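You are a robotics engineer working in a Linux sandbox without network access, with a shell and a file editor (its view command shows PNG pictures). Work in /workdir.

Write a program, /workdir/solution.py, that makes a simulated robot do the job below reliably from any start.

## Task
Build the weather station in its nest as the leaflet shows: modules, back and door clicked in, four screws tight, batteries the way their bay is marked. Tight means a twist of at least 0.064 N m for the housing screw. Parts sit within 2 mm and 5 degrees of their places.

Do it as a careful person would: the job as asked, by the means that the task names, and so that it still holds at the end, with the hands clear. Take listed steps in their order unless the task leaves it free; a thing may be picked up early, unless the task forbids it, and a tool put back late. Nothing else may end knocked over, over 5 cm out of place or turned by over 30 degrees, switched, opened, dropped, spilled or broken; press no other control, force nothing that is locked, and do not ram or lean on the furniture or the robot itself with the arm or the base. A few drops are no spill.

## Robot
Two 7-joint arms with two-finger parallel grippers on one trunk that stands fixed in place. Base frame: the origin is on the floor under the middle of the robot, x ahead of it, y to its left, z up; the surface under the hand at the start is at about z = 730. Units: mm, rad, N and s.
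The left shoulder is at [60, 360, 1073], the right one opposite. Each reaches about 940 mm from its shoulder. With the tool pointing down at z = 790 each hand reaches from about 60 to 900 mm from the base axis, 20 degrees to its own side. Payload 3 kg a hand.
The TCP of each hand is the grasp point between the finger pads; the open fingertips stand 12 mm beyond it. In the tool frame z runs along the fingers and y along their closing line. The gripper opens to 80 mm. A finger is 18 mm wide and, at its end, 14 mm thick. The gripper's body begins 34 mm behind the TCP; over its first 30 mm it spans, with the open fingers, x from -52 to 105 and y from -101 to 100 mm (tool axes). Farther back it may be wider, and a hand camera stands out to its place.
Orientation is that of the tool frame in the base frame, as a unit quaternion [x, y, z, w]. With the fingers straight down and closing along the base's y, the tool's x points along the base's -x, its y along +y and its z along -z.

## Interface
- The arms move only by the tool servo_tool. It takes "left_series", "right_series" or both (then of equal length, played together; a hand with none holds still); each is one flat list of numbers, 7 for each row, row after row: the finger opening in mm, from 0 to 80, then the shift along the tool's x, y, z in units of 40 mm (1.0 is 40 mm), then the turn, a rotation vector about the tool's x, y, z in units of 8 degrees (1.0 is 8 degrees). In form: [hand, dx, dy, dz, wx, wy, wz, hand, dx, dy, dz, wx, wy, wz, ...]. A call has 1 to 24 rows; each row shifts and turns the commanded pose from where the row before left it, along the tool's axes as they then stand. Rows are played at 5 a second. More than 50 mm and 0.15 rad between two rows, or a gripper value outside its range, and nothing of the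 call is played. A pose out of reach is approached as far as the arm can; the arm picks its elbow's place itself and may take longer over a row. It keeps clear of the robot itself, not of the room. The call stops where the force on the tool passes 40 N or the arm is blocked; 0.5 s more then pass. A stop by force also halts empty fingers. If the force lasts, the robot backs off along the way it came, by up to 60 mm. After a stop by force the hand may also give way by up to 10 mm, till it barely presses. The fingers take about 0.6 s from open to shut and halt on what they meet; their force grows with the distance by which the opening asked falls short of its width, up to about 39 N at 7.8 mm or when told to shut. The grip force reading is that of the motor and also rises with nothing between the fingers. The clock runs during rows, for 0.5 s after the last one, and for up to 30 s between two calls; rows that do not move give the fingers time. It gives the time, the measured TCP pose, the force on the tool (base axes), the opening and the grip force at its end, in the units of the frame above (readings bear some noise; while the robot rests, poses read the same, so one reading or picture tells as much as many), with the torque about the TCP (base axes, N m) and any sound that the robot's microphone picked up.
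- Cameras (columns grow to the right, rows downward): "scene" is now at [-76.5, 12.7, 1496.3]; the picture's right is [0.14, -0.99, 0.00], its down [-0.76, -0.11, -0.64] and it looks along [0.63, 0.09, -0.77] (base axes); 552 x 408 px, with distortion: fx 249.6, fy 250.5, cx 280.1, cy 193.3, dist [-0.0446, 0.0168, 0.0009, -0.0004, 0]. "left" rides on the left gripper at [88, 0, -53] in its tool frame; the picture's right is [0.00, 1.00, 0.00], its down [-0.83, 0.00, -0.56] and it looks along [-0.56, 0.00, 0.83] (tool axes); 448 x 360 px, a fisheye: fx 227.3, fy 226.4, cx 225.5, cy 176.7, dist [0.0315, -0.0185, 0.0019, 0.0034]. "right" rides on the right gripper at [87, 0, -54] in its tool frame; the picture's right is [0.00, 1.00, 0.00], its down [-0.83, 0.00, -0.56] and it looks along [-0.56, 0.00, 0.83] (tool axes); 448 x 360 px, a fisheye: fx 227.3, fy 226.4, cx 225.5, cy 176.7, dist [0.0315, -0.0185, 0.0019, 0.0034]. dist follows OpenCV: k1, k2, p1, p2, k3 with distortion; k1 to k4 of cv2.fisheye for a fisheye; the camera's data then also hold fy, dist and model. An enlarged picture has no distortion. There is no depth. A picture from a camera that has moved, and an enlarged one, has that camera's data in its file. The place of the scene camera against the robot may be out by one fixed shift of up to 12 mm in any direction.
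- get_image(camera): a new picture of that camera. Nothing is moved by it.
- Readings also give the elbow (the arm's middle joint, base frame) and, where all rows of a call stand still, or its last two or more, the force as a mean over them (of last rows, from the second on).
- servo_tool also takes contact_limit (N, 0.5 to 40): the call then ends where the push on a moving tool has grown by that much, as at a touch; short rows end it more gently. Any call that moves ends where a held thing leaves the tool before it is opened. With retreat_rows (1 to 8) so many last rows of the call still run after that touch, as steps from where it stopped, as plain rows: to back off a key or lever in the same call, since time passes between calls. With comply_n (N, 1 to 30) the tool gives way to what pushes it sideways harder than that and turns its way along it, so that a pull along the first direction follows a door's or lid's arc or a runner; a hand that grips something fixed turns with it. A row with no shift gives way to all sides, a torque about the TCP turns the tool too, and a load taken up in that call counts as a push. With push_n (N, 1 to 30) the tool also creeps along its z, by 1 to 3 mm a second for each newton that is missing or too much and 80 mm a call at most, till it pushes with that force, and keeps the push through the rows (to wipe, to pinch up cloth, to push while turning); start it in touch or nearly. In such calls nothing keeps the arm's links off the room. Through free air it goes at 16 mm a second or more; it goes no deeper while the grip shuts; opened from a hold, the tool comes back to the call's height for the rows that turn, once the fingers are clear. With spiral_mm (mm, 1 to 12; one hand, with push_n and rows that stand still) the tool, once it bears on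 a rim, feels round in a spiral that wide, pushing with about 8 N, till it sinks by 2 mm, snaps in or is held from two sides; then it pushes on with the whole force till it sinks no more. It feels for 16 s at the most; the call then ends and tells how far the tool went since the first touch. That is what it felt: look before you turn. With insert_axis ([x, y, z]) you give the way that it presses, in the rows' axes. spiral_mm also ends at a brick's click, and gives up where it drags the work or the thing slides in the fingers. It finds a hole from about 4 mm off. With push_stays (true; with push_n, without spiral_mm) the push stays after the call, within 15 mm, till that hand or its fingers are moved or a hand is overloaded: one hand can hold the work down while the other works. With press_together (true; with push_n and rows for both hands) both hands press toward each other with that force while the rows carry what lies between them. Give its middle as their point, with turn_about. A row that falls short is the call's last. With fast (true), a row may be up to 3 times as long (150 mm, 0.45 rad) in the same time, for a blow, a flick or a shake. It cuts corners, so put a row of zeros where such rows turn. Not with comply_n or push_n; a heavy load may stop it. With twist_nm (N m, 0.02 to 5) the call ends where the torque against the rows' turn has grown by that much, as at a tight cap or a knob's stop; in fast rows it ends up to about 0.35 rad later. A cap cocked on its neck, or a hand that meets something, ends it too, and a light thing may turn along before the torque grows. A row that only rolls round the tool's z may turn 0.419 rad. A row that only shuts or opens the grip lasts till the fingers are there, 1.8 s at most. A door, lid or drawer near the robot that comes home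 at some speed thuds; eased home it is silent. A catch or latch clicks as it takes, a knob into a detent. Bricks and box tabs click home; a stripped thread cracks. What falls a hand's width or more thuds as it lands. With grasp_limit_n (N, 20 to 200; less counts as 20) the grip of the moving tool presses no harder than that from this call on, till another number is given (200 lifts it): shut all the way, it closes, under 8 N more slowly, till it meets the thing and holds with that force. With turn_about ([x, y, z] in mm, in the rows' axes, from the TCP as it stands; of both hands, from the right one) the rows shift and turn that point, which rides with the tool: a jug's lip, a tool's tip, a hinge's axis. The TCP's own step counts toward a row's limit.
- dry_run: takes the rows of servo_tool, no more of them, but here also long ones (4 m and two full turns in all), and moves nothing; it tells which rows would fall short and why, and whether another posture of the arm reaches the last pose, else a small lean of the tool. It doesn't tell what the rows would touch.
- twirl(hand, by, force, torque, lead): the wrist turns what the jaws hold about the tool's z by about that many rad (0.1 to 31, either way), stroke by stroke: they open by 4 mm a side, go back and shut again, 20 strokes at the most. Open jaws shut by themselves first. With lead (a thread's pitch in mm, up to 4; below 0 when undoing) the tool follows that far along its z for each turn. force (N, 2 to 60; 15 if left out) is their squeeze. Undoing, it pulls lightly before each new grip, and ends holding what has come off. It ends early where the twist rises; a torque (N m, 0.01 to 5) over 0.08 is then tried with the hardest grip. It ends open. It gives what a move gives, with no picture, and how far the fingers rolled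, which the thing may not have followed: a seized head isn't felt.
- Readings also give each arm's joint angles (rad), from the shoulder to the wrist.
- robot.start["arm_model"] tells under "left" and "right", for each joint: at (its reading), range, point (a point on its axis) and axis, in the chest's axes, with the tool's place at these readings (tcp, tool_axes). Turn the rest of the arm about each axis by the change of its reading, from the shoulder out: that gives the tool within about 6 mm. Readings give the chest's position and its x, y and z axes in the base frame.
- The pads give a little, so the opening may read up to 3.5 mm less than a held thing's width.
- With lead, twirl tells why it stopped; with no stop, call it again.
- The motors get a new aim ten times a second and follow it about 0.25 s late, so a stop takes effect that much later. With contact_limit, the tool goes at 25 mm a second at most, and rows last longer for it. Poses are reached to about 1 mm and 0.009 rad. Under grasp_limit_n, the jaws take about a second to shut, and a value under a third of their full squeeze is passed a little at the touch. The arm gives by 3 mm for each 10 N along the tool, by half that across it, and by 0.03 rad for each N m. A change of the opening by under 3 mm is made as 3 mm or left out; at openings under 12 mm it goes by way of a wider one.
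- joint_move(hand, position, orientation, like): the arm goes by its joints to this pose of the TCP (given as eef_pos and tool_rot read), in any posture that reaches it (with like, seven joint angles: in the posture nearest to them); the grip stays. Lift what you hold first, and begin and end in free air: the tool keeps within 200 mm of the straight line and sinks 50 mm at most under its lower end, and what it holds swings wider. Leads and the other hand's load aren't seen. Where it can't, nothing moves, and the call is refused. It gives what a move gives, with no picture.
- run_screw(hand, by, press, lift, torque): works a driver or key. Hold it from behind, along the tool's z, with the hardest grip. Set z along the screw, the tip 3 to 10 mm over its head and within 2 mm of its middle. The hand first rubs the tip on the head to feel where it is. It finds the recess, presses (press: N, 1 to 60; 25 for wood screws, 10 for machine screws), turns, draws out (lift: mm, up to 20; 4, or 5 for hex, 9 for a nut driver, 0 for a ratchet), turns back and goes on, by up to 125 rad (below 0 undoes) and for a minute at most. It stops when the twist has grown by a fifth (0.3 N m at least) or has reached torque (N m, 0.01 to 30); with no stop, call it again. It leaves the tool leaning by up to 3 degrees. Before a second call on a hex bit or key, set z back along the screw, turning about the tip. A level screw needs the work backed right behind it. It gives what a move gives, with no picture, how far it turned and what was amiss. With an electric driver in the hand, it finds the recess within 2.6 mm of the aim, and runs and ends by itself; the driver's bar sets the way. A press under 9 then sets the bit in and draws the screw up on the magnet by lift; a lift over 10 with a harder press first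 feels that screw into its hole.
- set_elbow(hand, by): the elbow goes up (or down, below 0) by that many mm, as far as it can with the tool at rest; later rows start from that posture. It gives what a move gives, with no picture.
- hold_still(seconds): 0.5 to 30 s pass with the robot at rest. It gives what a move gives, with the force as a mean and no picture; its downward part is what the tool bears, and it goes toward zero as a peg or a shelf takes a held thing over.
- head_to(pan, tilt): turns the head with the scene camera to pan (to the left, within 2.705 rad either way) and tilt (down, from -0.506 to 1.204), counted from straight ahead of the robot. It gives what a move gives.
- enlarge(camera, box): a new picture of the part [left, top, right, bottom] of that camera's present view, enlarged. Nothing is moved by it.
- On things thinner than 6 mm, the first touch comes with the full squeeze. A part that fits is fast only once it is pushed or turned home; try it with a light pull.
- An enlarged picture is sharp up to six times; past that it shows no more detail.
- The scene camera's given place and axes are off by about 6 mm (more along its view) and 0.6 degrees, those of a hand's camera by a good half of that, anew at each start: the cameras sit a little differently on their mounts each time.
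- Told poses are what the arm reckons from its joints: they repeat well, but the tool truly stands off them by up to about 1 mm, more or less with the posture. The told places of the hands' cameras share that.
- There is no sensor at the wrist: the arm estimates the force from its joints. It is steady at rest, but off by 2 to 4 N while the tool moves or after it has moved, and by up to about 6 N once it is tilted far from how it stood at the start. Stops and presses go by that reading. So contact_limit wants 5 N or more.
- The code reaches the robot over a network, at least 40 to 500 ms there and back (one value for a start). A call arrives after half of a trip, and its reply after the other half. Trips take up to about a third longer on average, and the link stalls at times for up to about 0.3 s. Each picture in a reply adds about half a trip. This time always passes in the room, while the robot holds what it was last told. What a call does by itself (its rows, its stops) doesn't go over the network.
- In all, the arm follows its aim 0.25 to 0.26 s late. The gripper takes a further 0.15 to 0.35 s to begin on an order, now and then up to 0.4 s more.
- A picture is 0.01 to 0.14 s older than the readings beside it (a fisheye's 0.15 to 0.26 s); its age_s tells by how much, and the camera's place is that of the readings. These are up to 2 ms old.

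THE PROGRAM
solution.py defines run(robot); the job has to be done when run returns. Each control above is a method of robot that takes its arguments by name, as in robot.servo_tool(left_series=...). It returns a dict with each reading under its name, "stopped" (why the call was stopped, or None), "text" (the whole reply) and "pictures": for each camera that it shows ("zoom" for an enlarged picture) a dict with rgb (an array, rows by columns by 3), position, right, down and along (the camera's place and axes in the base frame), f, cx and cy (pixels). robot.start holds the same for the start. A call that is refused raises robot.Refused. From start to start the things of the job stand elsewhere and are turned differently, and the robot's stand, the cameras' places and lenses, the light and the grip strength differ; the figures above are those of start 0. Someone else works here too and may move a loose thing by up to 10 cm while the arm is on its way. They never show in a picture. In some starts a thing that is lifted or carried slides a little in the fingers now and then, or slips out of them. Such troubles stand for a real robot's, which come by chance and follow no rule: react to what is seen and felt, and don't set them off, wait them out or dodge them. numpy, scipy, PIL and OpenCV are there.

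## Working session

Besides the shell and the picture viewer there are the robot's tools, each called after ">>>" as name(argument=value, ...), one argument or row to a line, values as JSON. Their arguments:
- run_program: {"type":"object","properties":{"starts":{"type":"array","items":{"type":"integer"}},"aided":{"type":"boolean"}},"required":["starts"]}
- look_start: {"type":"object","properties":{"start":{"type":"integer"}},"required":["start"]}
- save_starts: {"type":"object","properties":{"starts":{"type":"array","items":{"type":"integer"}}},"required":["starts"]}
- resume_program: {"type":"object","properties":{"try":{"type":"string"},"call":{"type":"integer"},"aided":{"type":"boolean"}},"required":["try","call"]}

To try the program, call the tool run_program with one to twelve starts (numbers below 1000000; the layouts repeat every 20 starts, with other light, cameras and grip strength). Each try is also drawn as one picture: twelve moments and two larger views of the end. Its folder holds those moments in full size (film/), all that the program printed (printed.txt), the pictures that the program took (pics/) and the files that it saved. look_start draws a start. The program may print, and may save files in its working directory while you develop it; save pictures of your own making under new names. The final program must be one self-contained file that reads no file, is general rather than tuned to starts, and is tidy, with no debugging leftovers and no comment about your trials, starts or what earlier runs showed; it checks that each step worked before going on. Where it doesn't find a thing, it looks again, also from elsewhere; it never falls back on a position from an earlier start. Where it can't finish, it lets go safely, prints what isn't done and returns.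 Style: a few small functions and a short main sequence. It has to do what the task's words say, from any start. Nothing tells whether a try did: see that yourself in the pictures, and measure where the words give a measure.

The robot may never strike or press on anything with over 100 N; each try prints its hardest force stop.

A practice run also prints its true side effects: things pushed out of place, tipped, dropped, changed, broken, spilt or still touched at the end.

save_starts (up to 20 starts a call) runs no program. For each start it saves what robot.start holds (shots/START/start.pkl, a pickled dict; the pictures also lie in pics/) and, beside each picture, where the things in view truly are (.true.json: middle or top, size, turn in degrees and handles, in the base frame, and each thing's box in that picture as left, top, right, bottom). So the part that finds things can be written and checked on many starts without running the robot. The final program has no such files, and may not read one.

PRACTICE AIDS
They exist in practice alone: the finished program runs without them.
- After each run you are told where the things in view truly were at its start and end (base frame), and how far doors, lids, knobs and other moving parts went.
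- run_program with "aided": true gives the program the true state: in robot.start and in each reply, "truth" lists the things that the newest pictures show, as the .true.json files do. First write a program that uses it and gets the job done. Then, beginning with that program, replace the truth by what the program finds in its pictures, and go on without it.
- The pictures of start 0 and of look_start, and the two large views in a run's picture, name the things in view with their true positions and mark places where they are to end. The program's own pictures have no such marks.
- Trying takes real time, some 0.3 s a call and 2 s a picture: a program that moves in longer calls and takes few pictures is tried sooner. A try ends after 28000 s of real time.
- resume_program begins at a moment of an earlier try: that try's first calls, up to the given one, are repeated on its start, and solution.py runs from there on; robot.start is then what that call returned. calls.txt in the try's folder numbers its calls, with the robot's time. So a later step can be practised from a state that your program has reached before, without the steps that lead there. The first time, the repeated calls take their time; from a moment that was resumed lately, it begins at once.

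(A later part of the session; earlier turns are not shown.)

```bash
cd /workdir && wc -l src/*.py dev/*.py && cat src/a_*.py src/b_*.py src/c_*.py
```

```text
   72 src/a_poses.py
   91 src/b_shapes.py
  208 src/c_vision.py
   98 src/d_parts.py
  241 src/e_robot.py
  116 src/f_find.py
  213 src/g_handle.py
  120 src/h_job.py
  123 dev/arm.py
   13 dev/c1.py
   30 dev/c2.py
   51 dev/calib.py
    3 dev/data.py
   44 dev/gather.py
   14 dev/ims.py
   16 dev/lay.py
   48 dev/lib0.py
   25 dev/mech_lib.py
   12 dev/mont.py
   21 dev/o1.py
   31 dev/ortho.py
   44 dev/p1.py
   30 dev/p2.py
   32 dev/refine.py
  115 dev/shim.py
   12 dev/show.py
   14 dev/t.py
   26 dev/v.py
   38 dev/x1.py
 1901 total
import itertools
from dataclasses import dataclass

import cv2
import numpy as np
from scipy.ndimage import gaussian_filter1d
from scipy.optimize import least_squares
from scipy.spatial.transform import Rotation

inv, norm = np.linalg.inv, np.linalg.norm


class Trouble(Exception):
    """A step did not work out, and may be tried again."""


class Lost(Exception):
    """The job can't go on."""


# ------------------------------------------------- poses: 4x4, in mm and degrees

def at(x=0.0, y=0.0, z=0.0):
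    T = np.eye(4)
    T[:3, 3] = x, y, z
    return T


def turn(x=0.0, y=0.0, z=0.0):
    """A rotation, given by its rotation vector."""
    T = np.eye(4)
    T[:3, :3] = Rotation.from_rotvec([x, y, z], degrees=True).as_matrix()
    return T


def nudge(six):
    return at(*six[:3]) @ turn(*six[3:])


def rotvec(T):
    return Rotation.from_matrix(T[:3, :3]).as_rotvec(degrees=True)


def apply(T, points):
    return np.asarray(points, float) @ T[:3, :3].T + T[:3, 3]


def wrap(angle, middle=0.0):
    return (angle - middle + 180) % 360 - 180 + middle


def lean_and_yaw(T):
    """Splits a rotation into a yaw and a following lean about a level axis."""
    axis = np.cross([0, 0, 1], T[:3, 2])
    lean = axis / (norm(axis) + 1e-9) * np.degrees(np.arctan2(norm(axis), T[2, 2]))
    rest = turn(*-lean) @ T
    return lean, np.degrees(np.arctan2(rest[1, 0], rest[0, 0]))


def yaw_of(tool):
    return lean_and_yaw(tool @ DOWN)[1]


def hand_at(point, yaw):
    """The tool pointing down; at yaw 0 it closes along y, its camera toward the robot."""
    return at(*point) @ turn(z=yaw) @ DOWN


DOWN = turn(y=180)
UP = np.array([0.0, 0.0, 1.0])


# ------------------------------------------------- what things look like
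# A shape is a list of convex solids of one colour each. Its frame is the station's (y along
# it toward the battery bay, z up), with the origin in the middle of its underside.

COLOURS = dict(black=(31, 31, 32), grey=(71, 67, 67), white=(179, 179, 179), steel=(120, 117, 114),
               brass=(136, 125, 94), copper=(149, 98, 51), orange=(130, 67, 32), red=(128, 45, 44),
               pink=(204, 141, 157), yellow=(200, 154, 66), green=(44, 78, 50), blue=(42, 57, 106),
               mat=(125, 162, 195), wood=(175, 152, 120), mirror=(np.nan,) * 3)


@dataclass
class Solid:
    colour: str
    corners: np.ndarray


def prism(colour, outline, *levels):
    return Solid(colour, np.array([(x, y, z) for z in levels for x, y in outline], float))


def lathe(colour, *rings):
    """A round solid through rings of (radius, z)."""
    return Solid(colour, np.array([(x, y, z) for radius, z in rings for x, y in disc(radius)]))


def tin(outline, bottom, top):
    """A metal body: its sides mirror what is near, so only its top has a known look."""
    return [prism("mirror", outline, bottom, top), prism("steel", outline, top)]


def rect(width, length, x=0.0, y=0.0):
    return [(x + i * width / 2, y + j * length / 2) for i in (-1, 1) for j in (-1, 1)]


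def disc(radius, x=0.0, y=0.0):
    return [(x + radius * np.cos(a), y + radius * np.sin(a)) for a in np.arange(24) * np.pi / 12]


def mirrored(half):
    return [(side * x, y) for x, y in half for side in (-1, 1)]


def socket(colour, width, length, y):
    """The four walls on the board round a module of this size."""
    walls = [rect(width + 4, 1.5, 0, y + side * (length / 2 + 1.25)) for side in (-1, 1)]
    walls += [rect(1.5, length + 4, side * (width / 2 + 1.25), y) for side in (-1, 1)]
    return [prism(colour, wall, 1.6, 5.3) for wall in walls]


def corners_of(shape):
    return np.vstack([solid.corners for solid in shape])


HOLES = [(-28, -96), (28, -96), (-18, 106), (18, 106)]
CASE = mirrored([(10, -117.4), (35.8, -112.7), (42, -107.4), (29.2, 109.3), (28.6, 114.8), (22.8, 117.1)])
PANEL = mirrored([(24.8, -77), (17.25, 77)])

FRONT = [prism("black", CASE, 1.5, 14)] + [prism("brass", disc(2.96, *hole), 32.4) for hole in HOLES]
NEST = [prism("white", rect(111, 259), -2.6, 0)] + FRONT
GLASS = [prism("black", PANEL, 0, 3), prism("pink", rect(42.4, 5.4, 0, -71.65), 3),
         prism("white", rect(14.5, 30.3, 0, -35), 3)]
BACKLIGHT = [prism("white", PANEL, 0, 3), prism("yellow", rect(43.6, 5.9, 0, -74.2), 3)]
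SPEAKER = [prism("brass", disc(13), 0, 2), *tin(disc(7.3), 2, 13), prism("black", disc(5), 13)]
BOARD = [prism("green", rect(55, 146), 0, 1.6), prism("black", rect(12, 12, 0, 55), 1.6, 2.4),
         *socket("white", 14, 14, -56), *socket("white", 30, 18, -28.1), *socket("black", 40, 12, 1),
         *tin(rect(18, 18, 0, 26), 1.6, 11.5)]
PRESSURE = [prism("black", rect(13.9, 13.9), 0, 7.8), prism("red", rect(13.9, 13.9), 7.8, 9.3),
            *tin(disc(3), 9.3, 11.6)]
RADIO = [prism("black", rect(30, 18), 0, 7.2), prism("blue", rect(30, 18), 7.2, 8.8),
         *tin(rect(11, 10, -6.5), 8.8, 11.7), prism("mirror", rect(5, 16, 10.5), 8.8, 13.5)]
KEYS = [prism("orange", rect(39.8, 12), 0, 13)] + [prism("orange", rect(6.7, 6.7, 9.6 * k - 14.4), 13, 21)
                                                   for k in range(4)]
BACK = [prism("grey", CASE, 0, 24), prism("white", rect(34.2, 50.3, 0, -52.2), 24),
        prism("black", rect(38.8, 59.8, 0, 66.7), 24)] + [prism("black", disc(2.3, *hole), 24) for hole in HOLES]
SCREW = [lathe("steel", (1.15, 0), (1.9, 0.9), (1.9, 11.8)), lathe("steel", (3.5, 11.8), (3.5, 15), (2.8, 16))]
BATTERY = [prism("black", disc(7), -25, 7.7), prism("copper", disc(7), 7.7, 23.5),
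           prism("mirror", disc(2.7), 23.5, 25.3)]
DOOR = [prism("grey", rect(37.6, 58.8), 0, 2.2), prism("grey", rect(2.5, 24), 2.2, 6)]
DRIVER = [lathe("black", (0.6, 0), (2.5, 4), (2.5, 14)), prism("steel", disc(2.6), 14, 100),
          lathe("yellow", (9, 100), (13, 105), (12.5, 125)), lathe("grey", (12.5, 125), (16, 150), (16.4, 188)),
          lathe("yellow", (16.4, 188), (15, 198), (7, 204))]
PADS = [Solid("black", np.array([(9, y, z) for y in (-8.4, 8.4) for z in (-6, 10.5)])),
        prism("black", rect(17.4, 14, 0.3), -6)]


def fingers(opening):
    """What the hand itself hides from its camera, in the tool frame."""
    pads = [rect(19, 16, 0, side * (opening / 2 + 7.5)) for side in (-1, 1)]
    arms = [rect(24, 36, 0, side * (opening / 2 + 23)) for side in (-1, 1)]
    return ([prism("black", pad, -8, 12.5) for pad in pads] + [prism("steel", arm, -34, -6) for arm in arms]
            + [prism("steel", rect(40, 200), -40, -33)])
# ------------------------------------------------- seeing

def tones(rgb):
    """Log brightness and two colour contrasts, which a change of light alters little."""
    r, g, b = np.moveaxis(np.log(np.asarray(rgb, np.float32) / 255 + 0.1), -1, 0)
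    return np.stack([(r + g + b) / 3, r - g, (r + g) / 2 - b], -1)


def likeness(image, colour):
    tone = tones(COLOURS[colour])
    spread = np.array([0.4, 0.13, 0.13]) + 0.2 * norm(tone[1:])
    return np.exp(-0.5 * (((image - tone) / spread) ** 2).sum(-1)).astype(np.float32)


class View:
    """A pinhole picture with the pose of its camera; what can't be seen in it is NaN."""

    def __init__(self, image, camera, f, centre):
        self.image, self.camera, self.f, self.centre = image, camera, f, np.array(centre)

    def project(self, points, camera=None):
        seen = apply(inv(self.camera if camera is None else camera), points)
        return seen[..., :2] / np.maximum(seen[..., 2:], 5) * self.f + self.centre

    def sample(self, pixels):
        return cv2.remap(self.image, pixels.astype(np.float32), None, cv2.INTER_LINEAR, borderValue=(np.nan,) * 3)

    def draw(self, shape, pose):
        """Gives for each pixel the index of the solid in it (or -1), and the solids' outlines from far to near."""
        level = apply(inv(pose), self.camera[:3, 3])[2]
        away = [max(solid.corners[:, 2].min() - level, level - solid.corners[:, 2].max()) for solid in shape]
        index, outlines = np.full(self.image.shape[:2], -1, np.int16), {}
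        for k in np.argsort(np.negative(away), kind="stable"):
            pixels = self.project(apply(pose, shape[k].corners)).astype(np.float32)
            hull = cv2.convexHull(pixels, returnPoints=False)[:, 0]
            cv2.fillConvexPoly(index, np.rint(pixels[hull] * 16).astype(np.int32), int(k), shift=4)
            outlines[k] = shape[k].corners[hull]
        return index, outlines

    def hide(self, shape, pose):
        hidden = (self.draw(shape, pose)[0] >= 0).astype(np.uint8)
        self.image[cv2.dilate(hidden, np.ones((5, 5))) > 0] = np.nan

    def from_above(self, middle, half, grain):
        """The view redrawn true to scale (grain in mm a pixel) for the level square round middle."""
        n = int(half / grain)
        offsets = np.arange(-n, n + 1) * grain
        grid = np.dstack(np.meshgrid(offsets, -offsets) + (np.zeros((2 * n + 1,) * 2),)) + middle
        dx, dy, height = self.camera[:3, 3] - middle
        camera = at(*self.camera[:3, 3]) @ turn(x=180)
        return View(self.sample(self.project(grid)), camera, height / grain, (n + dx / grain, n - dy / grain))


def extent(shape):
    """The middle of a shape and its radius about it."""
    corners = corners_of(shape)
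    middle = (corners.min(0) + corners.max(0)) / 2
    return middle, norm(corners - middle, axis=1).max()


def stencils(view, shape, pose):
    """For each colour of the shape: weights that compare where it should be with where it shouldn't."""
    index = view.draw(shape, pose)[0]
    ring = cv2.dilate((index >= 0).astype(np.uint8), np.ones((7, 7))) > 0
    masks = {solid.colour: np.isin(index, [k for k, other in enumerate(shape) if other.colour == solid.colour])
             for solid in shape if solid.colour != "mirror"}
    total = sum(mask.sum() ** 0.3 for mask in masks.values())
    return {colour: np.float32((mask / mask.sum() - (ring & ~mask) / (ring & ~mask).sum()) * mask.sum() ** 0.3 / total)
            for colour, mask in masks.items() if mask.any()}


def search(view, shape, poses, reach):
    """Slides the shape level by up to reach from each of the poses; gives (score, pose) of the best places."""
    middle, radius = extent(shape)
    spot, grain = apply(poses[0], middle), radius / 22
    small, large = view.from_above(spot, 26 * grain, grain), view.from_above(spot, reach + 26 * grain, grain)
    like = {solid.colour: np.nan_to_num(likeness(large.image, solid.colour)) for solid in shape}
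    scores = np.array([sum(cv2.matchTemplate(like[colour], stencil, cv2.TM_CCORR)
                           for colour, stencil in stencils(small, shape, pose).items()) for pose in poses])
    best, half = scores.max(0), len(scores[0]) // 2
    rows, columns = np.nonzero((best == cv2.dilate(best, np.ones((31, 31)))) & (best > 0.1))
    return [(best[r, c], at((c - half) * grain, (half - r) * grain) @ poses[scores[:, r, c].argmax()])
            for r, c in zip(rows, columns)]


def outline_points(view, shape, pose):
    """Points on the visible outlines, with their outward normals and the tones expected on either side."""
    index, outlines = view.draw(shape, pose)
    points, normals, owners = [], [], []
    for k, corners in outlines.items():
        if shape[k].colour != "mirror":
            loop = np.vstack([corners, corners[:1]])
            steps = np.diff(view.project(apply(pose, loop)), axis=0)
            way = np.r_[0, np.cumsum(norm(steps, axis=1))]
            marks = np.arange(2, way[-1], 4)
            along = steps[np.searchsorted(way, marks) - 1]
            points.append(np.stack([np.interp(marks, way, axis) for axis in loop.T], 1))
            normals.append(along[:, ::-1] * [1, -1] / norm(along, axis=1, keepdims=True))
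            owners += [k] * len(marks)
    points, normals, owners = np.vstack(points), np.vstack(normals), np.array(owners, int)
    pixels = view.project(apply(pose, points))
    inside, outside = (index[tuple(np.clip(np.rint(pixels + s * normals), 0, np.array(index.shape[::-1]) - 1)
                                   .astype(int).T[::-1])] for s in (-1.5, 2))
    order = np.r_[np.argsort(list(outlines)), -1]
    tone = np.vstack([tones([COLOURS[solid.colour] for solid in shape]), [np.nan] * 3])
    keep = (inside == owners) & (order[outside] < order[owners]) & (tone[outside] != tone[owners]).any(1)
    return points[keep], normals[keep], tone[owners][keep], tone[outside][keep]


@dataclass
class Edges:
    """Points of a shape, and the lines in a picture on which they were found."""
    view: View
    points: np.ndarray
    normals: np.ndarray
    found: np.ndarray
    grain: float
    sought: int

    def misfit(self, pose, camera=None):
        return ((self.view.project(apply(pose, self.points), camera) - self.found) * self.normals).sum(1) * self.grain


def find_edges(view, shape, pose, reach):
    """Looks up to reach mm to either side of the shape's outlines for the step in tone that belongs there."""
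    points, normals, inside, outside = outline_points(view, shape, pose)
    if not len(points):
        return Edges(view, points, normals, normals, 1.0, 0)
    grain = np.median(apply(inv(view.camera) @ pose, points)[:, 2]) / view.f
    span = int(min(reach / grain, 40)) + 4
    across, pixels = np.arange(-span, span + 1), view.project(apply(pose, points))
    lines = pixels[:, None] + across[:, None] * normals[:, None]
    profiles = sum(view.sample(lines + s * normals[:, None, ::-1] * [1, -1]) for s in (-1.3, 0, 1.3)) / 3
    seen = np.isfinite(profiles[:, span - 3:span + 4]).all((1, 2))
    contrast = np.where(np.isnan(outside), profiles[:, -3:].mean(1), outside) - inside
    contrast /= norm(contrast, axis=1, keepdims=True) + 1e-6
    slope = np.nan_to_num((gaussian_filter1d(profiles, 1, axis=1, order=1, truncate=2.5) * contrast[:, None]).sum(2))
    left, mid, right = slope[:, :-2], slope[:, 1:-1], slope[:, 2:]
    merit = (mid > left) * (mid >= right) * (mid > 0.02) * np.sqrt(abs(mid)) * np.exp(-(across[1:-1] / span) ** 2)
    rows = np.nonzero(seen & (merit.max(1) > 0))[0]
    peak = rows, merit[rows].argmax(1)
    offset = across[1:-1][peak[1]] + (right - left)[peak] / (4 * mid - 2 * left - 2 * right)[peak]
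    return Edges(view, points[rows], normals[rows], pixels[rows] + offset[:, None] * normals[rows], grain, seen.sum())


def weighed(misfit, reach):
    """Misfits scaled so that stray ones count little, and a picture as much as twelve good to 0.15 mm."""
    return misfit / np.sqrt(1 + (4 * misfit / reach) ** 2) / 0.15 * np.sqrt(12 / max(len(misfit), 50))


def fit(views, shape, guess, freedom, reaches=(4, 3, 2, 1.2, 0.8, 0.8)):
    """The pose whose outlines suit the views best, and the share of them that is really seen there.

    freedom tells how far the guess may be out in base x, y, z and about them."""
    pivot = at(*apply(guess, extent(shape)[0]))
    six = np.zeros(6)

    def posed(six):
        return pivot @ nudge(six) @ inv(pivot) @ guess

    for reach in reaches:
        edges = [find_edges(view, shape, posed(six), reach) for view in views]
        six = least_squares(lambda six: np.hstack([weighed(e.misfit(posed(six)), reach) for e in edges]
                                                  + [six / freedom]), six, max_nfev=8).x
    hits = sum((abs(e.misfit(posed(six))) < 0.25 + e.grain / 2).sum() for e in edges)
    return posed(six), hits / max(sum(e.sought for e in edges), 20)


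def best_match(views, shape, poses, reach):
    """The best place that search finds in any of the views."""
    matches = [match for view in views for match in search(view, shape, poses, reach)]
    if not matches:
        raise Trouble("it is not to be seen")
    return max(matches, key=lambda match: match[0])[1]


def share_of(view, points, *colours):
    """The share of these points that show one of the colours, hidden ones left out."""
    seen = view.sample(view.project(points)[None])[0]
    alike = np.max([likeness(seen, colour) for colour in colours], axis=0)
    return 1 - np.mean(alike < 0.3)


def calibrate(nest_views, pad_views, station):
    """The correction to a hand camera's told pose, and the station's pose.

    The views of the shut finger pads are given as if the tool had the pose DOWN."""
    views = nest_views + pad_views
    told = [view.camera for view in views]
    freedom = np.array([4, 4, 4, 0.4, 0.4, 0.4, 20, 20, 3, 0.3, 0.3, 10])
    twelve = np.zeros(12)
    twelve[:3] = -best_match(pad_views, PADS, [DOWN], 14)[:3, 3] @ told[-1][:3, :3]
    views[0].camera = told[0] @ nudge(twelve[:6])
    station = best_match(views[:1], NEST, [station @ turn(z=yaw) for yaw in range(-6, 7, 2)], 60)

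    def things(twelve):
        return [(NEST, station @ nudge(twelve[6:]))] * len(nest_views) + [(PADS, DOWN)] * len(pad_views)

    def misfits(twelve):
        return np.hstack([weighed(e.misfit(pose, camera @ nudge(twelve[:6])), reach)
                          for e, (_, pose), camera in zip(edges, things(twelve), told)] + [twelve / freedom])

    for reach in (8, 8, 5, 3, 2, 1.2, 0.8, 0.8):
        for view, camera in zip(views, told):
            view.camera = camera @ nudge(twelve[:6])
        edges = [find_edges(view, *thing, reach) for view, thing in zip(views, things(twelve))]
        twelve = least_squares(misfits, twelve, max_nfev=8).x
    return nudge(twelve[:6]), station @ nudge(twelve[6:])
```

```bash
cd /workdir && for s in 0 4 6 8 13 21; do echo == $s; grep -E "steps|touch|twist|Error|Trace" runs/045_start$s/log.txt | cut -c1-330; done; cat dev/x1.py
```

```text
== 0
#52 74s steps [-0.1  0.1  0.1]>[-0.1  0.1  0.1] [0.1 0.2 0. ]>[0.2 0.2 0. ] [ 0.3 -0.4  0. ]>[ 0.2 -0.4  0. ] [-0.6  0.1  0.1]>[-0.5  0.2  0.1] [ 0.4 -0.1 -0.5]>[ 0.4 -0.1 -0.4]
#57 81s touch 758.5 758.4
#129 184s steps [ 0.7 -0.2  0. ]>[ 0.6 -0.2 -0.1] [ 0.6 -0.2 -0.1]>[ 0.6 -0.1  0. ] [-1.  -0.2 -0.2]>[-0.9 -0.2 -0.1] [0.1 0.1 0.3]>[0.2 0.  0.3] [ 0.4  0.  -0.5]>[ 0.4 -0.1 -0.4]
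#135 191s touch 757.2 757.3
#147 214s twist left 150 ok [-0.2 -0.1 -0. ] [215.0, 287.9, 1351.0] [0.176, 0.318, 0.553, 2.393, -0.347, 0.506, 2.08]
#148 216s twist left 175 ok [-0.2  0.2  0. ] [147.1, 218.0, 1354.0] [1.236, 0.291, -0.442, 2.403, 0.276, 0.489, 2.068]
#149 217s twist left 185 ok [ 0.2 -0.1 -0.1] [112.9, 186.0, 1343.8] [1.597, 0.382, -0.775, 2.382, 0.524, 0.539, 2.077]
#152 230s twist left -150 ok [-0.3  0.   0. ] [187.0, 259.1, 1357.0] [0.59, 0.265, 0.164, 2.407, -0.084, 0.475, -3.349]
#153 232s twist left -175 ok [0.3 0.  0.1] [206.0, 279.2, 1353.8] [0.295, 0.295, 0.442, 2.403, -0.281, 0.483, -3.639]
#154 234s twist left -185 ok [-0.  -0.2 -0.1] [234.8, 312.0, 1344.9] [-0.054, 0.379, 0.77, 2.382, -0.527, 0.545, -3.639]
#158 249s twist right 150 ok [-0.1 -0.1  0.1] [207.0, -259.8, 1347.1] [0.44, 0.328, 0.347, 2.33, -0.23, 0.513, -3.238]
#159 251s twist right 175 ok [-0.2  0.1 -0.2] [217.9, -270.8, 1344.9] [0.309, 0.349, 0.471, 2.327, -0.325, 0.52, -3.613]
#160 253s twist right 185 ok [ 0.2 -0.1  0.2] [244.0, -297.9, 1336.1] [0.033, 0.424, 0.737, 2.307, -0.527, 0.581, -3.643]
#163 265s twist right -150 ok [-0.2 -0.1 -0.1] [166.1, -220.9, 1348.8] [1.007, 0.311, -0.187, 2.337, 0.11, 0.499, 1.756]
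#164 267s twist right -175 ok [ 0.3 -0.1  0.2] [146.0, -202.0, 1345.8] [1.264, 0.342, -0.429, 2.325, 0.284, 0.527, 2.07]
#165 269s twist right -185 ok [0.  0.  0.1] [112.8, -174.0, 1336.1] [1.585, 0.424, -0.735, 2.309, 0.531, 0.574, 2.072]
== 4
#51 76s steps [-0.2  0.  -0.3]>[-0.2  0.  -0.3] [ 0.  -0.1  0.2]>[0.  0.  0.1] [-0.4 -0.2 -0.5]>[-0.4 -0.2 -0.6] [1.  0.  0.2]>[1.  0.  0.2] [-0.5 -0.3 -0.5]>[-0.5 -0.3 -0.4]
#56 83s touch 758.6 758.5
#127 189s steps [ 0.1 -0.6 -0.1]>[ 0.  -0.6 -0.1] [0.3 0.1 0.7]>[0.2 0.2 0.7] [ 0.   0.6 -0.4]>[ 0.   0.6 -0.4] [ 0.2 -0.4 -0.5]>[ 0.1 -0.3 -0.5] [-0.1 -0.3  0.4]>[-0.1 -0.3  0.3]
#132 196s touch 758.3 758.2
#144 219s twist left 150 ok [ 0.  -0.3  0.3] [270.9, 232.0, 1287.1] [0.424, 0.613, 0.37, 1.864, -0.326, 0.724, 2.039]
#145 221s twist left 175 ok [-0.  -0.2 -0.2] [196.0, 153.9, 1287.0] [1.105, 0.611, -0.358, 1.859, 0.305, 0.726, 2.079]
#146 223s twist left 185 ok [-0.2  0.1 -0.1] [159.0, 120.1, 1270.9] [1.375, 0.709, -0.66, 1.841, 0.595, 0.801, 2.075]
#149 235s twist left -150 ok [ 0.3  0.1 -0.5] [267.9, 231.0, 1289.0] [0.438, 0.606, 0.354, 1.868, -0.311, 0.719, -3.197]
#150 237s twist left -175 ok [-0.1  0.4  0.2] [278.9, 242.1, 1285.1] [0.347, 0.63, 0.452, 1.862, -0.386, 0.731, -3.602]
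#151 239s twist left -185 ok [-0.2 -0.2 -0. ] [305.0, 269.1, 1269.1] [0.155, 0.717, 0.674, 1.836, -0.602, 0.81, -3.643]
#155 254s twist right 150 ok [-0.1 -0.3  0.1] [237.0, -300.9, 1341.0] [0.164, 0.363, 0.36, 2.271, -0.248, 0.546, -3.227]
#156 256s twist right 175 ok [-0.2  0.3 -0.2] [244.9, -316.1, 1339.0] [0.031, 0.384, 0.485, 2.272, -0.344, 0.546, -3.602]
#157 258s twist right 185 ok [ 0.2 -0.   0.2] [263.2, -346.9, 1328.1] [-0.204, 0.461, 0.714, 2.251, -0.536, 0.602, -3.639]
#160 270s twist right -150 ok [ 0.2  0.1 -0. ] [206.0, -246.0, 1341.8] [0.759, 0.351, -0.209, 2.274, 0.148, 0.532, 1.724]
#161 273s twist right -175 ok [-0.2 -0.3 -0.3] [191.2, -224.9, 1339.9] [0.974, 0.374, -0.412, 2.271, 0.272, 0.545, 2.079]
#162 275s twist right -185 ok [0.1 0.3 0.4] [167.9, -189.0, 1328.8] [1.278, 0.454, -0.707, 2.257, 0.543, 0.593, 2.072]
== 6
#51 66s steps [ 0.4  1.  -0.4]>[ 0.4  1.  -0.3] [ 0.3 -0.8  0. ]>[ 0.2 -0.7 -0.1] [-0.9  0.2  0.1]>[-0.9  0.2  0.2] [ 0.4 -0.1  0.1]>[ 0.4 -0.1  0.3] [ 0.6 -0.2 -0.4]>[ 0.5 -0.3 -0.4]
#56 72s touch 757.9 757.9
#127 161s steps [ 0.2 -0.3  0. ]>[ 0.2 -0.2  0.1] [ 0.3  0.  -0.1]>[ 0.3 -0.1 -0.2] [-0.9 -0.1  0.3]>[-0.9  0.   0.4] [ 0.4  0.1 -0.4]>[ 0.3  0.1 -0.5] [ 0.4  0.2 -0.5]>[ 0.4  0.1 -0.4]
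#132 167s touch 758.4 758.3
#144 187s twist left 150 ok [-0.2  0.1 -0.1] [256.1, 240.1, 1304.9] [0.396, 0.545, 0.438, 2.0, -0.356, 0.674, 2.066]
#145 189s twist left 175 ok [ 0.2  0.1 -0.1] [170.0, 162.1, 1308.0] [1.194, 0.524, -0.37, 2.014, 0.298, 0.649, 2.073]
#146 191s twist left 185 ok [-0.2 -0.1 -0.1] [133.0, 129.1, 1292.2] [1.478, 0.623, -0.672, 1.984, 0.574, 0.733, 2.072]
#149 203s twist left -150 ok [0.  0.3 0.2] [245.2, 230.1, 1308.8] [0.489, 0.52, 0.344, 2.014, -0.279, 0.649, -3.22]
#150 205s twist left -175 ok [ 0.1  0.2 -0.4] [255.0, 240.0, 1304.9] [0.401, 0.541, 0.433, 2.007, -0.356, 0.663, -3.601]
#151 206s twist left -185 ok [-0.1 -0.2  0.4] [284.1, 266.8, 1292.0] [0.176, 0.625, 0.677, 1.983, -0.581, 0.74, -3.641]
#155 221s twist right 150 ok [ 0.  -0.1 -0. ] [207.0, -294.2, 1356.9] [0.265, 0.265, 0.307, 2.424, -0.178, 0.471, -3.276]
#156 223s twist right 175 ok [-0.1 -0.1  0.1] [214.9, -306.0, 1356.1] [0.113, 0.284, 0.449, 2.421, -0.271, 0.48, -3.643]
#157 225s twist right 185 ok [-0.2  0.1 -0.1] [238.0, -343.9, 1346.9] [-0.244, 0.368, 0.78, 2.402, -0.529, 0.529, -3.643]
#160 237s twist right -150 ok [0.2 0.1 0. ] [187.2, -264.1, 1358.1] [0.691, 0.255, -0.093, 2.423, 0.056, 0.468, 1.792]
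#161 239s twist right -175 ok [-0.  -0.2  0.1] [166.1, -234.9, 1356.0] [1.098, 0.286, -0.473, 2.421, 0.274, 0.483, 2.075]
#162 240s twist right -185 ok [-0.2  0.3 -0.2] [141.1, -202.1, 1347.2] [1.426, 0.365, -0.777, 2.405, 0.524, 0.525, 2.07]
== 8
#52 70s steps [-0.2 -0.1 -0.2]>[-0.2  0.  -0.2] [ 0.6 -0.1 -0.2]>[ 0.7 -0.1 -0.2] [-0.1 -0.1  0.1]>[-0.1  0.   0.1] [-0.1 -0.2 -0.1]>[ 0.  -0.2  0. ] [-0.1  0.5 -0.2]>[-0.1  0.4 -0.2]
#57 76s touch 758.6 758.5
#130 173s steps [-0.2  0.2 -0.7]>[-0.1  0.1 -0.7] [0.  0.3 0.4]>[0.  0.2 0.5] [ 0.  -0.4 -0.7]>[ 0.  -0.4 -0.6] [-0.1 -0.1  0.2]>[-0.1 -0.2  0.1] [0.1 0.  0.6]>[ 0.1 -0.1  0.6]
#135 179s touch 758.4 758.3
#147 200s twist left 150 ok [ 0.  -0.3  0.1] [273.9, 204.0, 1263.9] [0.525, 0.702, 0.34, 1.7, -0.311, 0.794, 2.019]
#148 203s twist left 175 ok [ 0.1 -0.1 -0. ] [194.9, 132.0, 1264.0] [1.148, 0.705, -0.37, 1.698, 0.328, 0.799, 2.073]
#149 204s twist left 185 ok [-0.1  0.1  0.2] [155.1, 97.7, 1242.0] [1.412, 0.819, -0.693, 1.674, 0.646, 0.89, 2.068]
#152 216s twist left -150 ok [-0.1 -0.2  0.3] [277.1, 206.0, 1261.9] [0.506, 0.71, 0.365, 1.688, -0.328, 0.806, -3.213]
#153 218s twist left -175 ok [-0.1  0.2  0. ] [285.9, 217.1, 1260.1] [0.426, 0.724, 0.454, 1.698, -0.407, 0.81, -3.601]
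#154 220s twist left -185 ok [ 0.2 -0.1 -0.1] [314.0, 244.1, 1243.0] [0.239, 0.819, 0.691, 1.672, -0.646, 0.892, -3.641]
#158 235s twist right 150 ok [ 0.  -0.4 -0.2] [229.1, -320.0, 1349.1] [0.058, 0.316, 0.375, 2.356, -0.241, 0.51, -3.234]
#159 237s twist right 175 ok [ 0.1 -0.1  0.2] [235.0, -336.0, 1347.1] [-0.096, 0.337, 0.52, 2.354, -0.337, 0.518, -3.597]
#160 239s twist right 185 ok [-0.2 -0.1 -0.2] [249.1, -366.1, 1339.9] [-0.333, 0.405, 0.745, 2.339, -0.534, 0.559, -3.641]
#163 251s twist right -150 ok [ 0.2 -0.3  0.4] [205.0, -270.9, 1352.0] [0.63, 0.295, -0.164, 2.36, 0.093, 0.497, 1.773]
#164 253s twist right -175 ok [ 0.1 -0.1 -0.2] [191.8, -246.0, 1348.8] [0.911, 0.319, -0.428, 2.356, 0.271, 0.511, 2.075]
#165 254s twist right -185 ok [-0.1  0.2  0.1] [170.9, -206.9, 1340.1] [1.241, 0.405, -0.737, 2.342, 0.532, 0.553, 2.07]
== 13
#52 66s steps [0.5 0.1 0.6]>[0.4 0.2 0.5] [-0.5 -0.7  0. ]>[-0.5 -0.7  0. ] [ 0.1  0.6 -0.8]>[ 0.2  0.5 -0.7] [ 0.3 -0.5  0.8]>[ 0.4 -0.5  0.8] [ 0.2  1.  -0.7]>[ 0.2  0.8 -0.5]
#57 72s touch 758.2 758.1
#129 164s steps [ 0.9 -0.3  0.7]>[ 0.7 -0.1  0.7] [-0.3 -0.1  0. ]>[-0.2 -0.1  0. ] [-0.1 -0.2  0.4]>[-0.2 -0.2  0.4] [ 0.7  0.4 -0.7]>[ 0.7  0.3 -0.7] [-0.4  0.2  0.2]>[-0.4  0.3  0.2]
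#134 170s touch 758.2 758.1
#147 192s twist left 150 ok [-0.3  0.1  0.3] [200.9, 312.1, 1362.9] [-0.016, 0.246, 0.658, 2.51, -0.335, 0.461, 2.068]
#148 194s twist left 175 ok [ 0.2  0.2 -0.1] [143.1, 238.9, 1365.1] [1.262, 0.229, -0.532, 2.517, 0.274, 0.438, 2.075]
#149 195s twist left 185 ok [ 0.1 -0.1 -0.2] [114.9, 208.0, 1357.1] [1.623, 0.316, -0.864, 2.498, 0.52, 0.492, 2.075]
#152 207s twist left -150 ok [-0.3  0.2  0.1] [170.9, 273.0, 1366.9] [0.644, 0.192, 0.042, 2.522, -0.005, 0.428, -3.405]
#153 209s twist left -175 ok [-0.1  0.1 -0.4] [195.0, 303.0, 1365.2] [0.108, 0.23, 0.541, 2.513, -0.271, 0.443, -3.641]
#154 210s twist left -185 ok [ 0.2 -0.2  0.1] [220.0, 335.0, 1356.0] [-0.241, 0.318, 0.859, 2.496, -0.534, 0.494, -3.634]
#158 226s twist right 150 ok [ 0.1 -0.1  0.1] [225.1, -245.1, 1329.9] [0.449, 0.421, 0.407, 2.19, -0.295, 0.583, -3.201]
#159 228s twist right 175 ok [0.  0.  0.2] [233.9, -252.9, 1328.1] [0.361, 0.442, 0.492, 2.187, -0.37, 0.592, -3.583]
#160 229s twist right 185 ok [-0.2 -0.1 -0.2] [256.0, -273.9, 1319.0] [0.169, 0.503, 0.686, 2.176, -0.546, 0.634, -3.643]
#163 241s twist right -150 ok [ 0.   0.3 -0.1] [158.0, -187.9, 1333.0] [1.169, 0.403, -0.288, 2.197, 0.215, 0.565, 1.679]
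#164 243s twist right -175 ok [-0.1 -0.2 -0. ] [144.2, -176.1, 1330.0] [1.314, 0.426, -0.428, 2.192, 0.309, 0.581, 2.058]
#165 244s twist right -185 ok [0.4 0.1 0.2] [110.9, -150.1, 1318.0] [1.581, 0.508, -0.696, 2.171, 0.557, 0.648, 2.065]
== 21
#51 74s steps [-0.3 -0.3  0.1]>[-0.3 -0.2  0.1] [ 0.4 -0.3 -0.4]>[ 0.4 -0.3 -0.4] [0.  0.5 0.1]>[0.  0.5 0.1] [-0.1 -0.2  0.1]>[-0.1 -0.3  0.2] [ 0.1 -0.3  0.1]>[ 0.  -0.2  0. ]
#56 81s touch 758.1 758.1
#127 184s steps [-0.1 -0.1 -0.1]>[-0.1 -0.1  0.1] [0.1 0.  0.1]>[0.1 0.  0.1] [ 0.4  0.  -0.1]>[ 0.3  0.  -0.1] [-0.7 -0.2  0.3]>[-0.7 -0.2  0.3] [ 0.5 -0.1  0.1]>[ 0.5 -0.1  0.1]
#132 190s touch 758.4 758.4
#144 212s twist left 150 ok [ 0.4  0.1 -0.2] [235.9, 287.1, 1338.0] [0.19, 0.386, 0.487, 2.267, -0.342, 0.55, 2.073]
#145 215s twist left 175 ok [-0.1 -0.2 -0.1] [169.0, 206.1, 1339.8] [1.127, 0.374, -0.407, 2.271, 0.278, 0.548, 2.075]
#146 216s twist left 185 ok [-0.   0.2 -0. ] [139.1, 173.0, 1329.1] [1.436, 0.456, -0.702, 2.253, 0.536, 0.595, 2.072]
#149 228s twist left -150 ok [ 0.3  0.1 -0.1] [218.0, 264.0, 1342.1] [0.431, 0.353, 0.258, 2.276, -0.185, 0.531, -3.269]
#150 230s twist left -175 ok [ 0.  -0.2  0.1] [230.9, 279.0, 1338.9] [0.26, 0.375, 0.421, 2.269, -0.295, 0.548, -3.634]
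#151 232s twist left -185 ok [-0.1  0.2 -0.1] [259.0, 316.1, 1327.8] [-0.056, 0.463, 0.724, 2.253, -0.541, 0.602, -3.641]
#155 248s twist right 150 ok [ 0.  -0.3  0.1] [250.0, -278.1, 1326.1] [0.208, 0.452, 0.517, 2.189, -0.4, 0.595, -3.129]
#156 250s twist right 175 ok [-0.1 -0.2  0.1] [256.9, -288.0, 1324.0] [0.124, 0.471, 0.602, 2.185, -0.471, 0.616, -3.512]
#157 252s twist right 185 ok [-0.2  0.2 -0.3] [266.0, -301.0, 1319.1] [0.028, 0.503, 0.698, 2.182, -0.553, 0.63, -3.641]
#160 264s twist right -150 ok [-0.2 -0.  -0.2] [181.1, -205.8, 1334.0] [1.011, 0.394, -0.258, 2.206, 0.185, 0.559, 1.7]
#161 266s twist right -175 ok [-0.   0.2  0.2] [168.0, -191.9, 1331.0] [1.166, 0.417, -0.408, 2.199, 0.302, 0.576, 2.061]
#162 268s twist right -185 ok [ 0.2 -0.1 -0.2] [137.1, -160.1, 1318.9] [1.45, 0.503, -0.691, 2.176, 0.545, 0.641, 2.066]
def _run(robot):
    cell = Cell(robot); cell.park()
    view = cell.head.look(square(cell.station[:3, 3], 330), 0)
    cell.station = best_match([view], NEST, [cell.station @ turn(z=yaw) for yaw in range(-40, 41, 4)], 220)
    _keep('scene', 'NEST', [view], cell.station, None)
    g = [t for t in _S['truth'] if 'glass' in t['name'] and 'rest' not in t['name']][0]['centre']
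    cell.station = st = at(g[0] + 102, g[1] - 275, 745)
    for arm in cell.arms:
        arm.grip(60)
        hover(arm, st[:3, 3], 0, 130)
        views = [arm.look(apply(st, corners_of(NEST)), 50)]
        for yaw in (0, -90, -180):
            views += close_views(arm, FRONT, st, yaw * arm.side)
        arm.grip(0); pads = []
        for y in (-60, 60):
            hover(arm, apply(st, (30, y, 0)), 0)
            pads.append(arm.camera.look(apply(arm.pose, (0, 0, 2)), 24))
        T = hand_at(apply(st, (-48, 40, 12)), 0)
        arm.travel(at(z=50) @ T); arm.go(at(z=22) @ T); E = []
        for h in (18.5, 15, 11.5, 8, 4.5):
            arm.move(at(z=h) @ T); e = (arm.pose - at(z=h) @ T)[:3, 3]
            cell.call('hold_still', seconds=1); E.append('%s>%s' % (e, (arm.pose - at(z=h) @ T)[:3, 3]))
        _log('steps', *E)
        arm.lower(at(z=-4) @ T, 8); z1 = arm.pose[2, 3]
        arm.play([np.zeros(6)] * 5, push_n=8); z2 = arm.pose[2, 3]; _log('touch', z1, z2)
        arm.rise()
        _keep('cal', 'FRONT', views + pads, st, None, (z1, z2))
        arm.grip(60)
        for name, shape in (('display glass', GLASS), ('backlight panel', BACKLIGHT), ('station back housing', BACK)) if arm.side > 0 else (('main board', BOARD),):
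            c = apply(st, dict(d=(-102, 275, 1), b=(-18, 275, 1), s=(100, 280, -7), m=(100, -270, 1))[name[0]])
            _keep('part', _NAMES[id(shape)], close_views(arm, shape, at(*c), -90 * arm.side), at(*c), None)
    for arm in cell.arms:
        for off in (150, 175, 185, -150, -175, -185):
            T = hand_at(apply(st, (-150, -60, 100)), 0); T = hand_at(T[:3, 3], arm.easy_yaw(T) + off)
            try:
                arm.travel(T); _log('twist', arm.name, off, 'ok', rotvec(inv(T) @ arm.pose), cell.reply[arm.name + '_elbow'], cell.reply[arm.name + '_joint angles'])
            except Trouble as e: _log('twist', arm.name, off, e, rotvec(inv(T) @ arm.pose), (arm.pose - T)[:3, 3], cell.reply[arm.name + '_joint angles'])
            if off == 185: arm.travel(hand_at(T[:3, 3], arm.easy_yaw(T) + 60)); arm.travel(hand_at(T[:3, 3], arm.easy_yaw(T) - 60))
```

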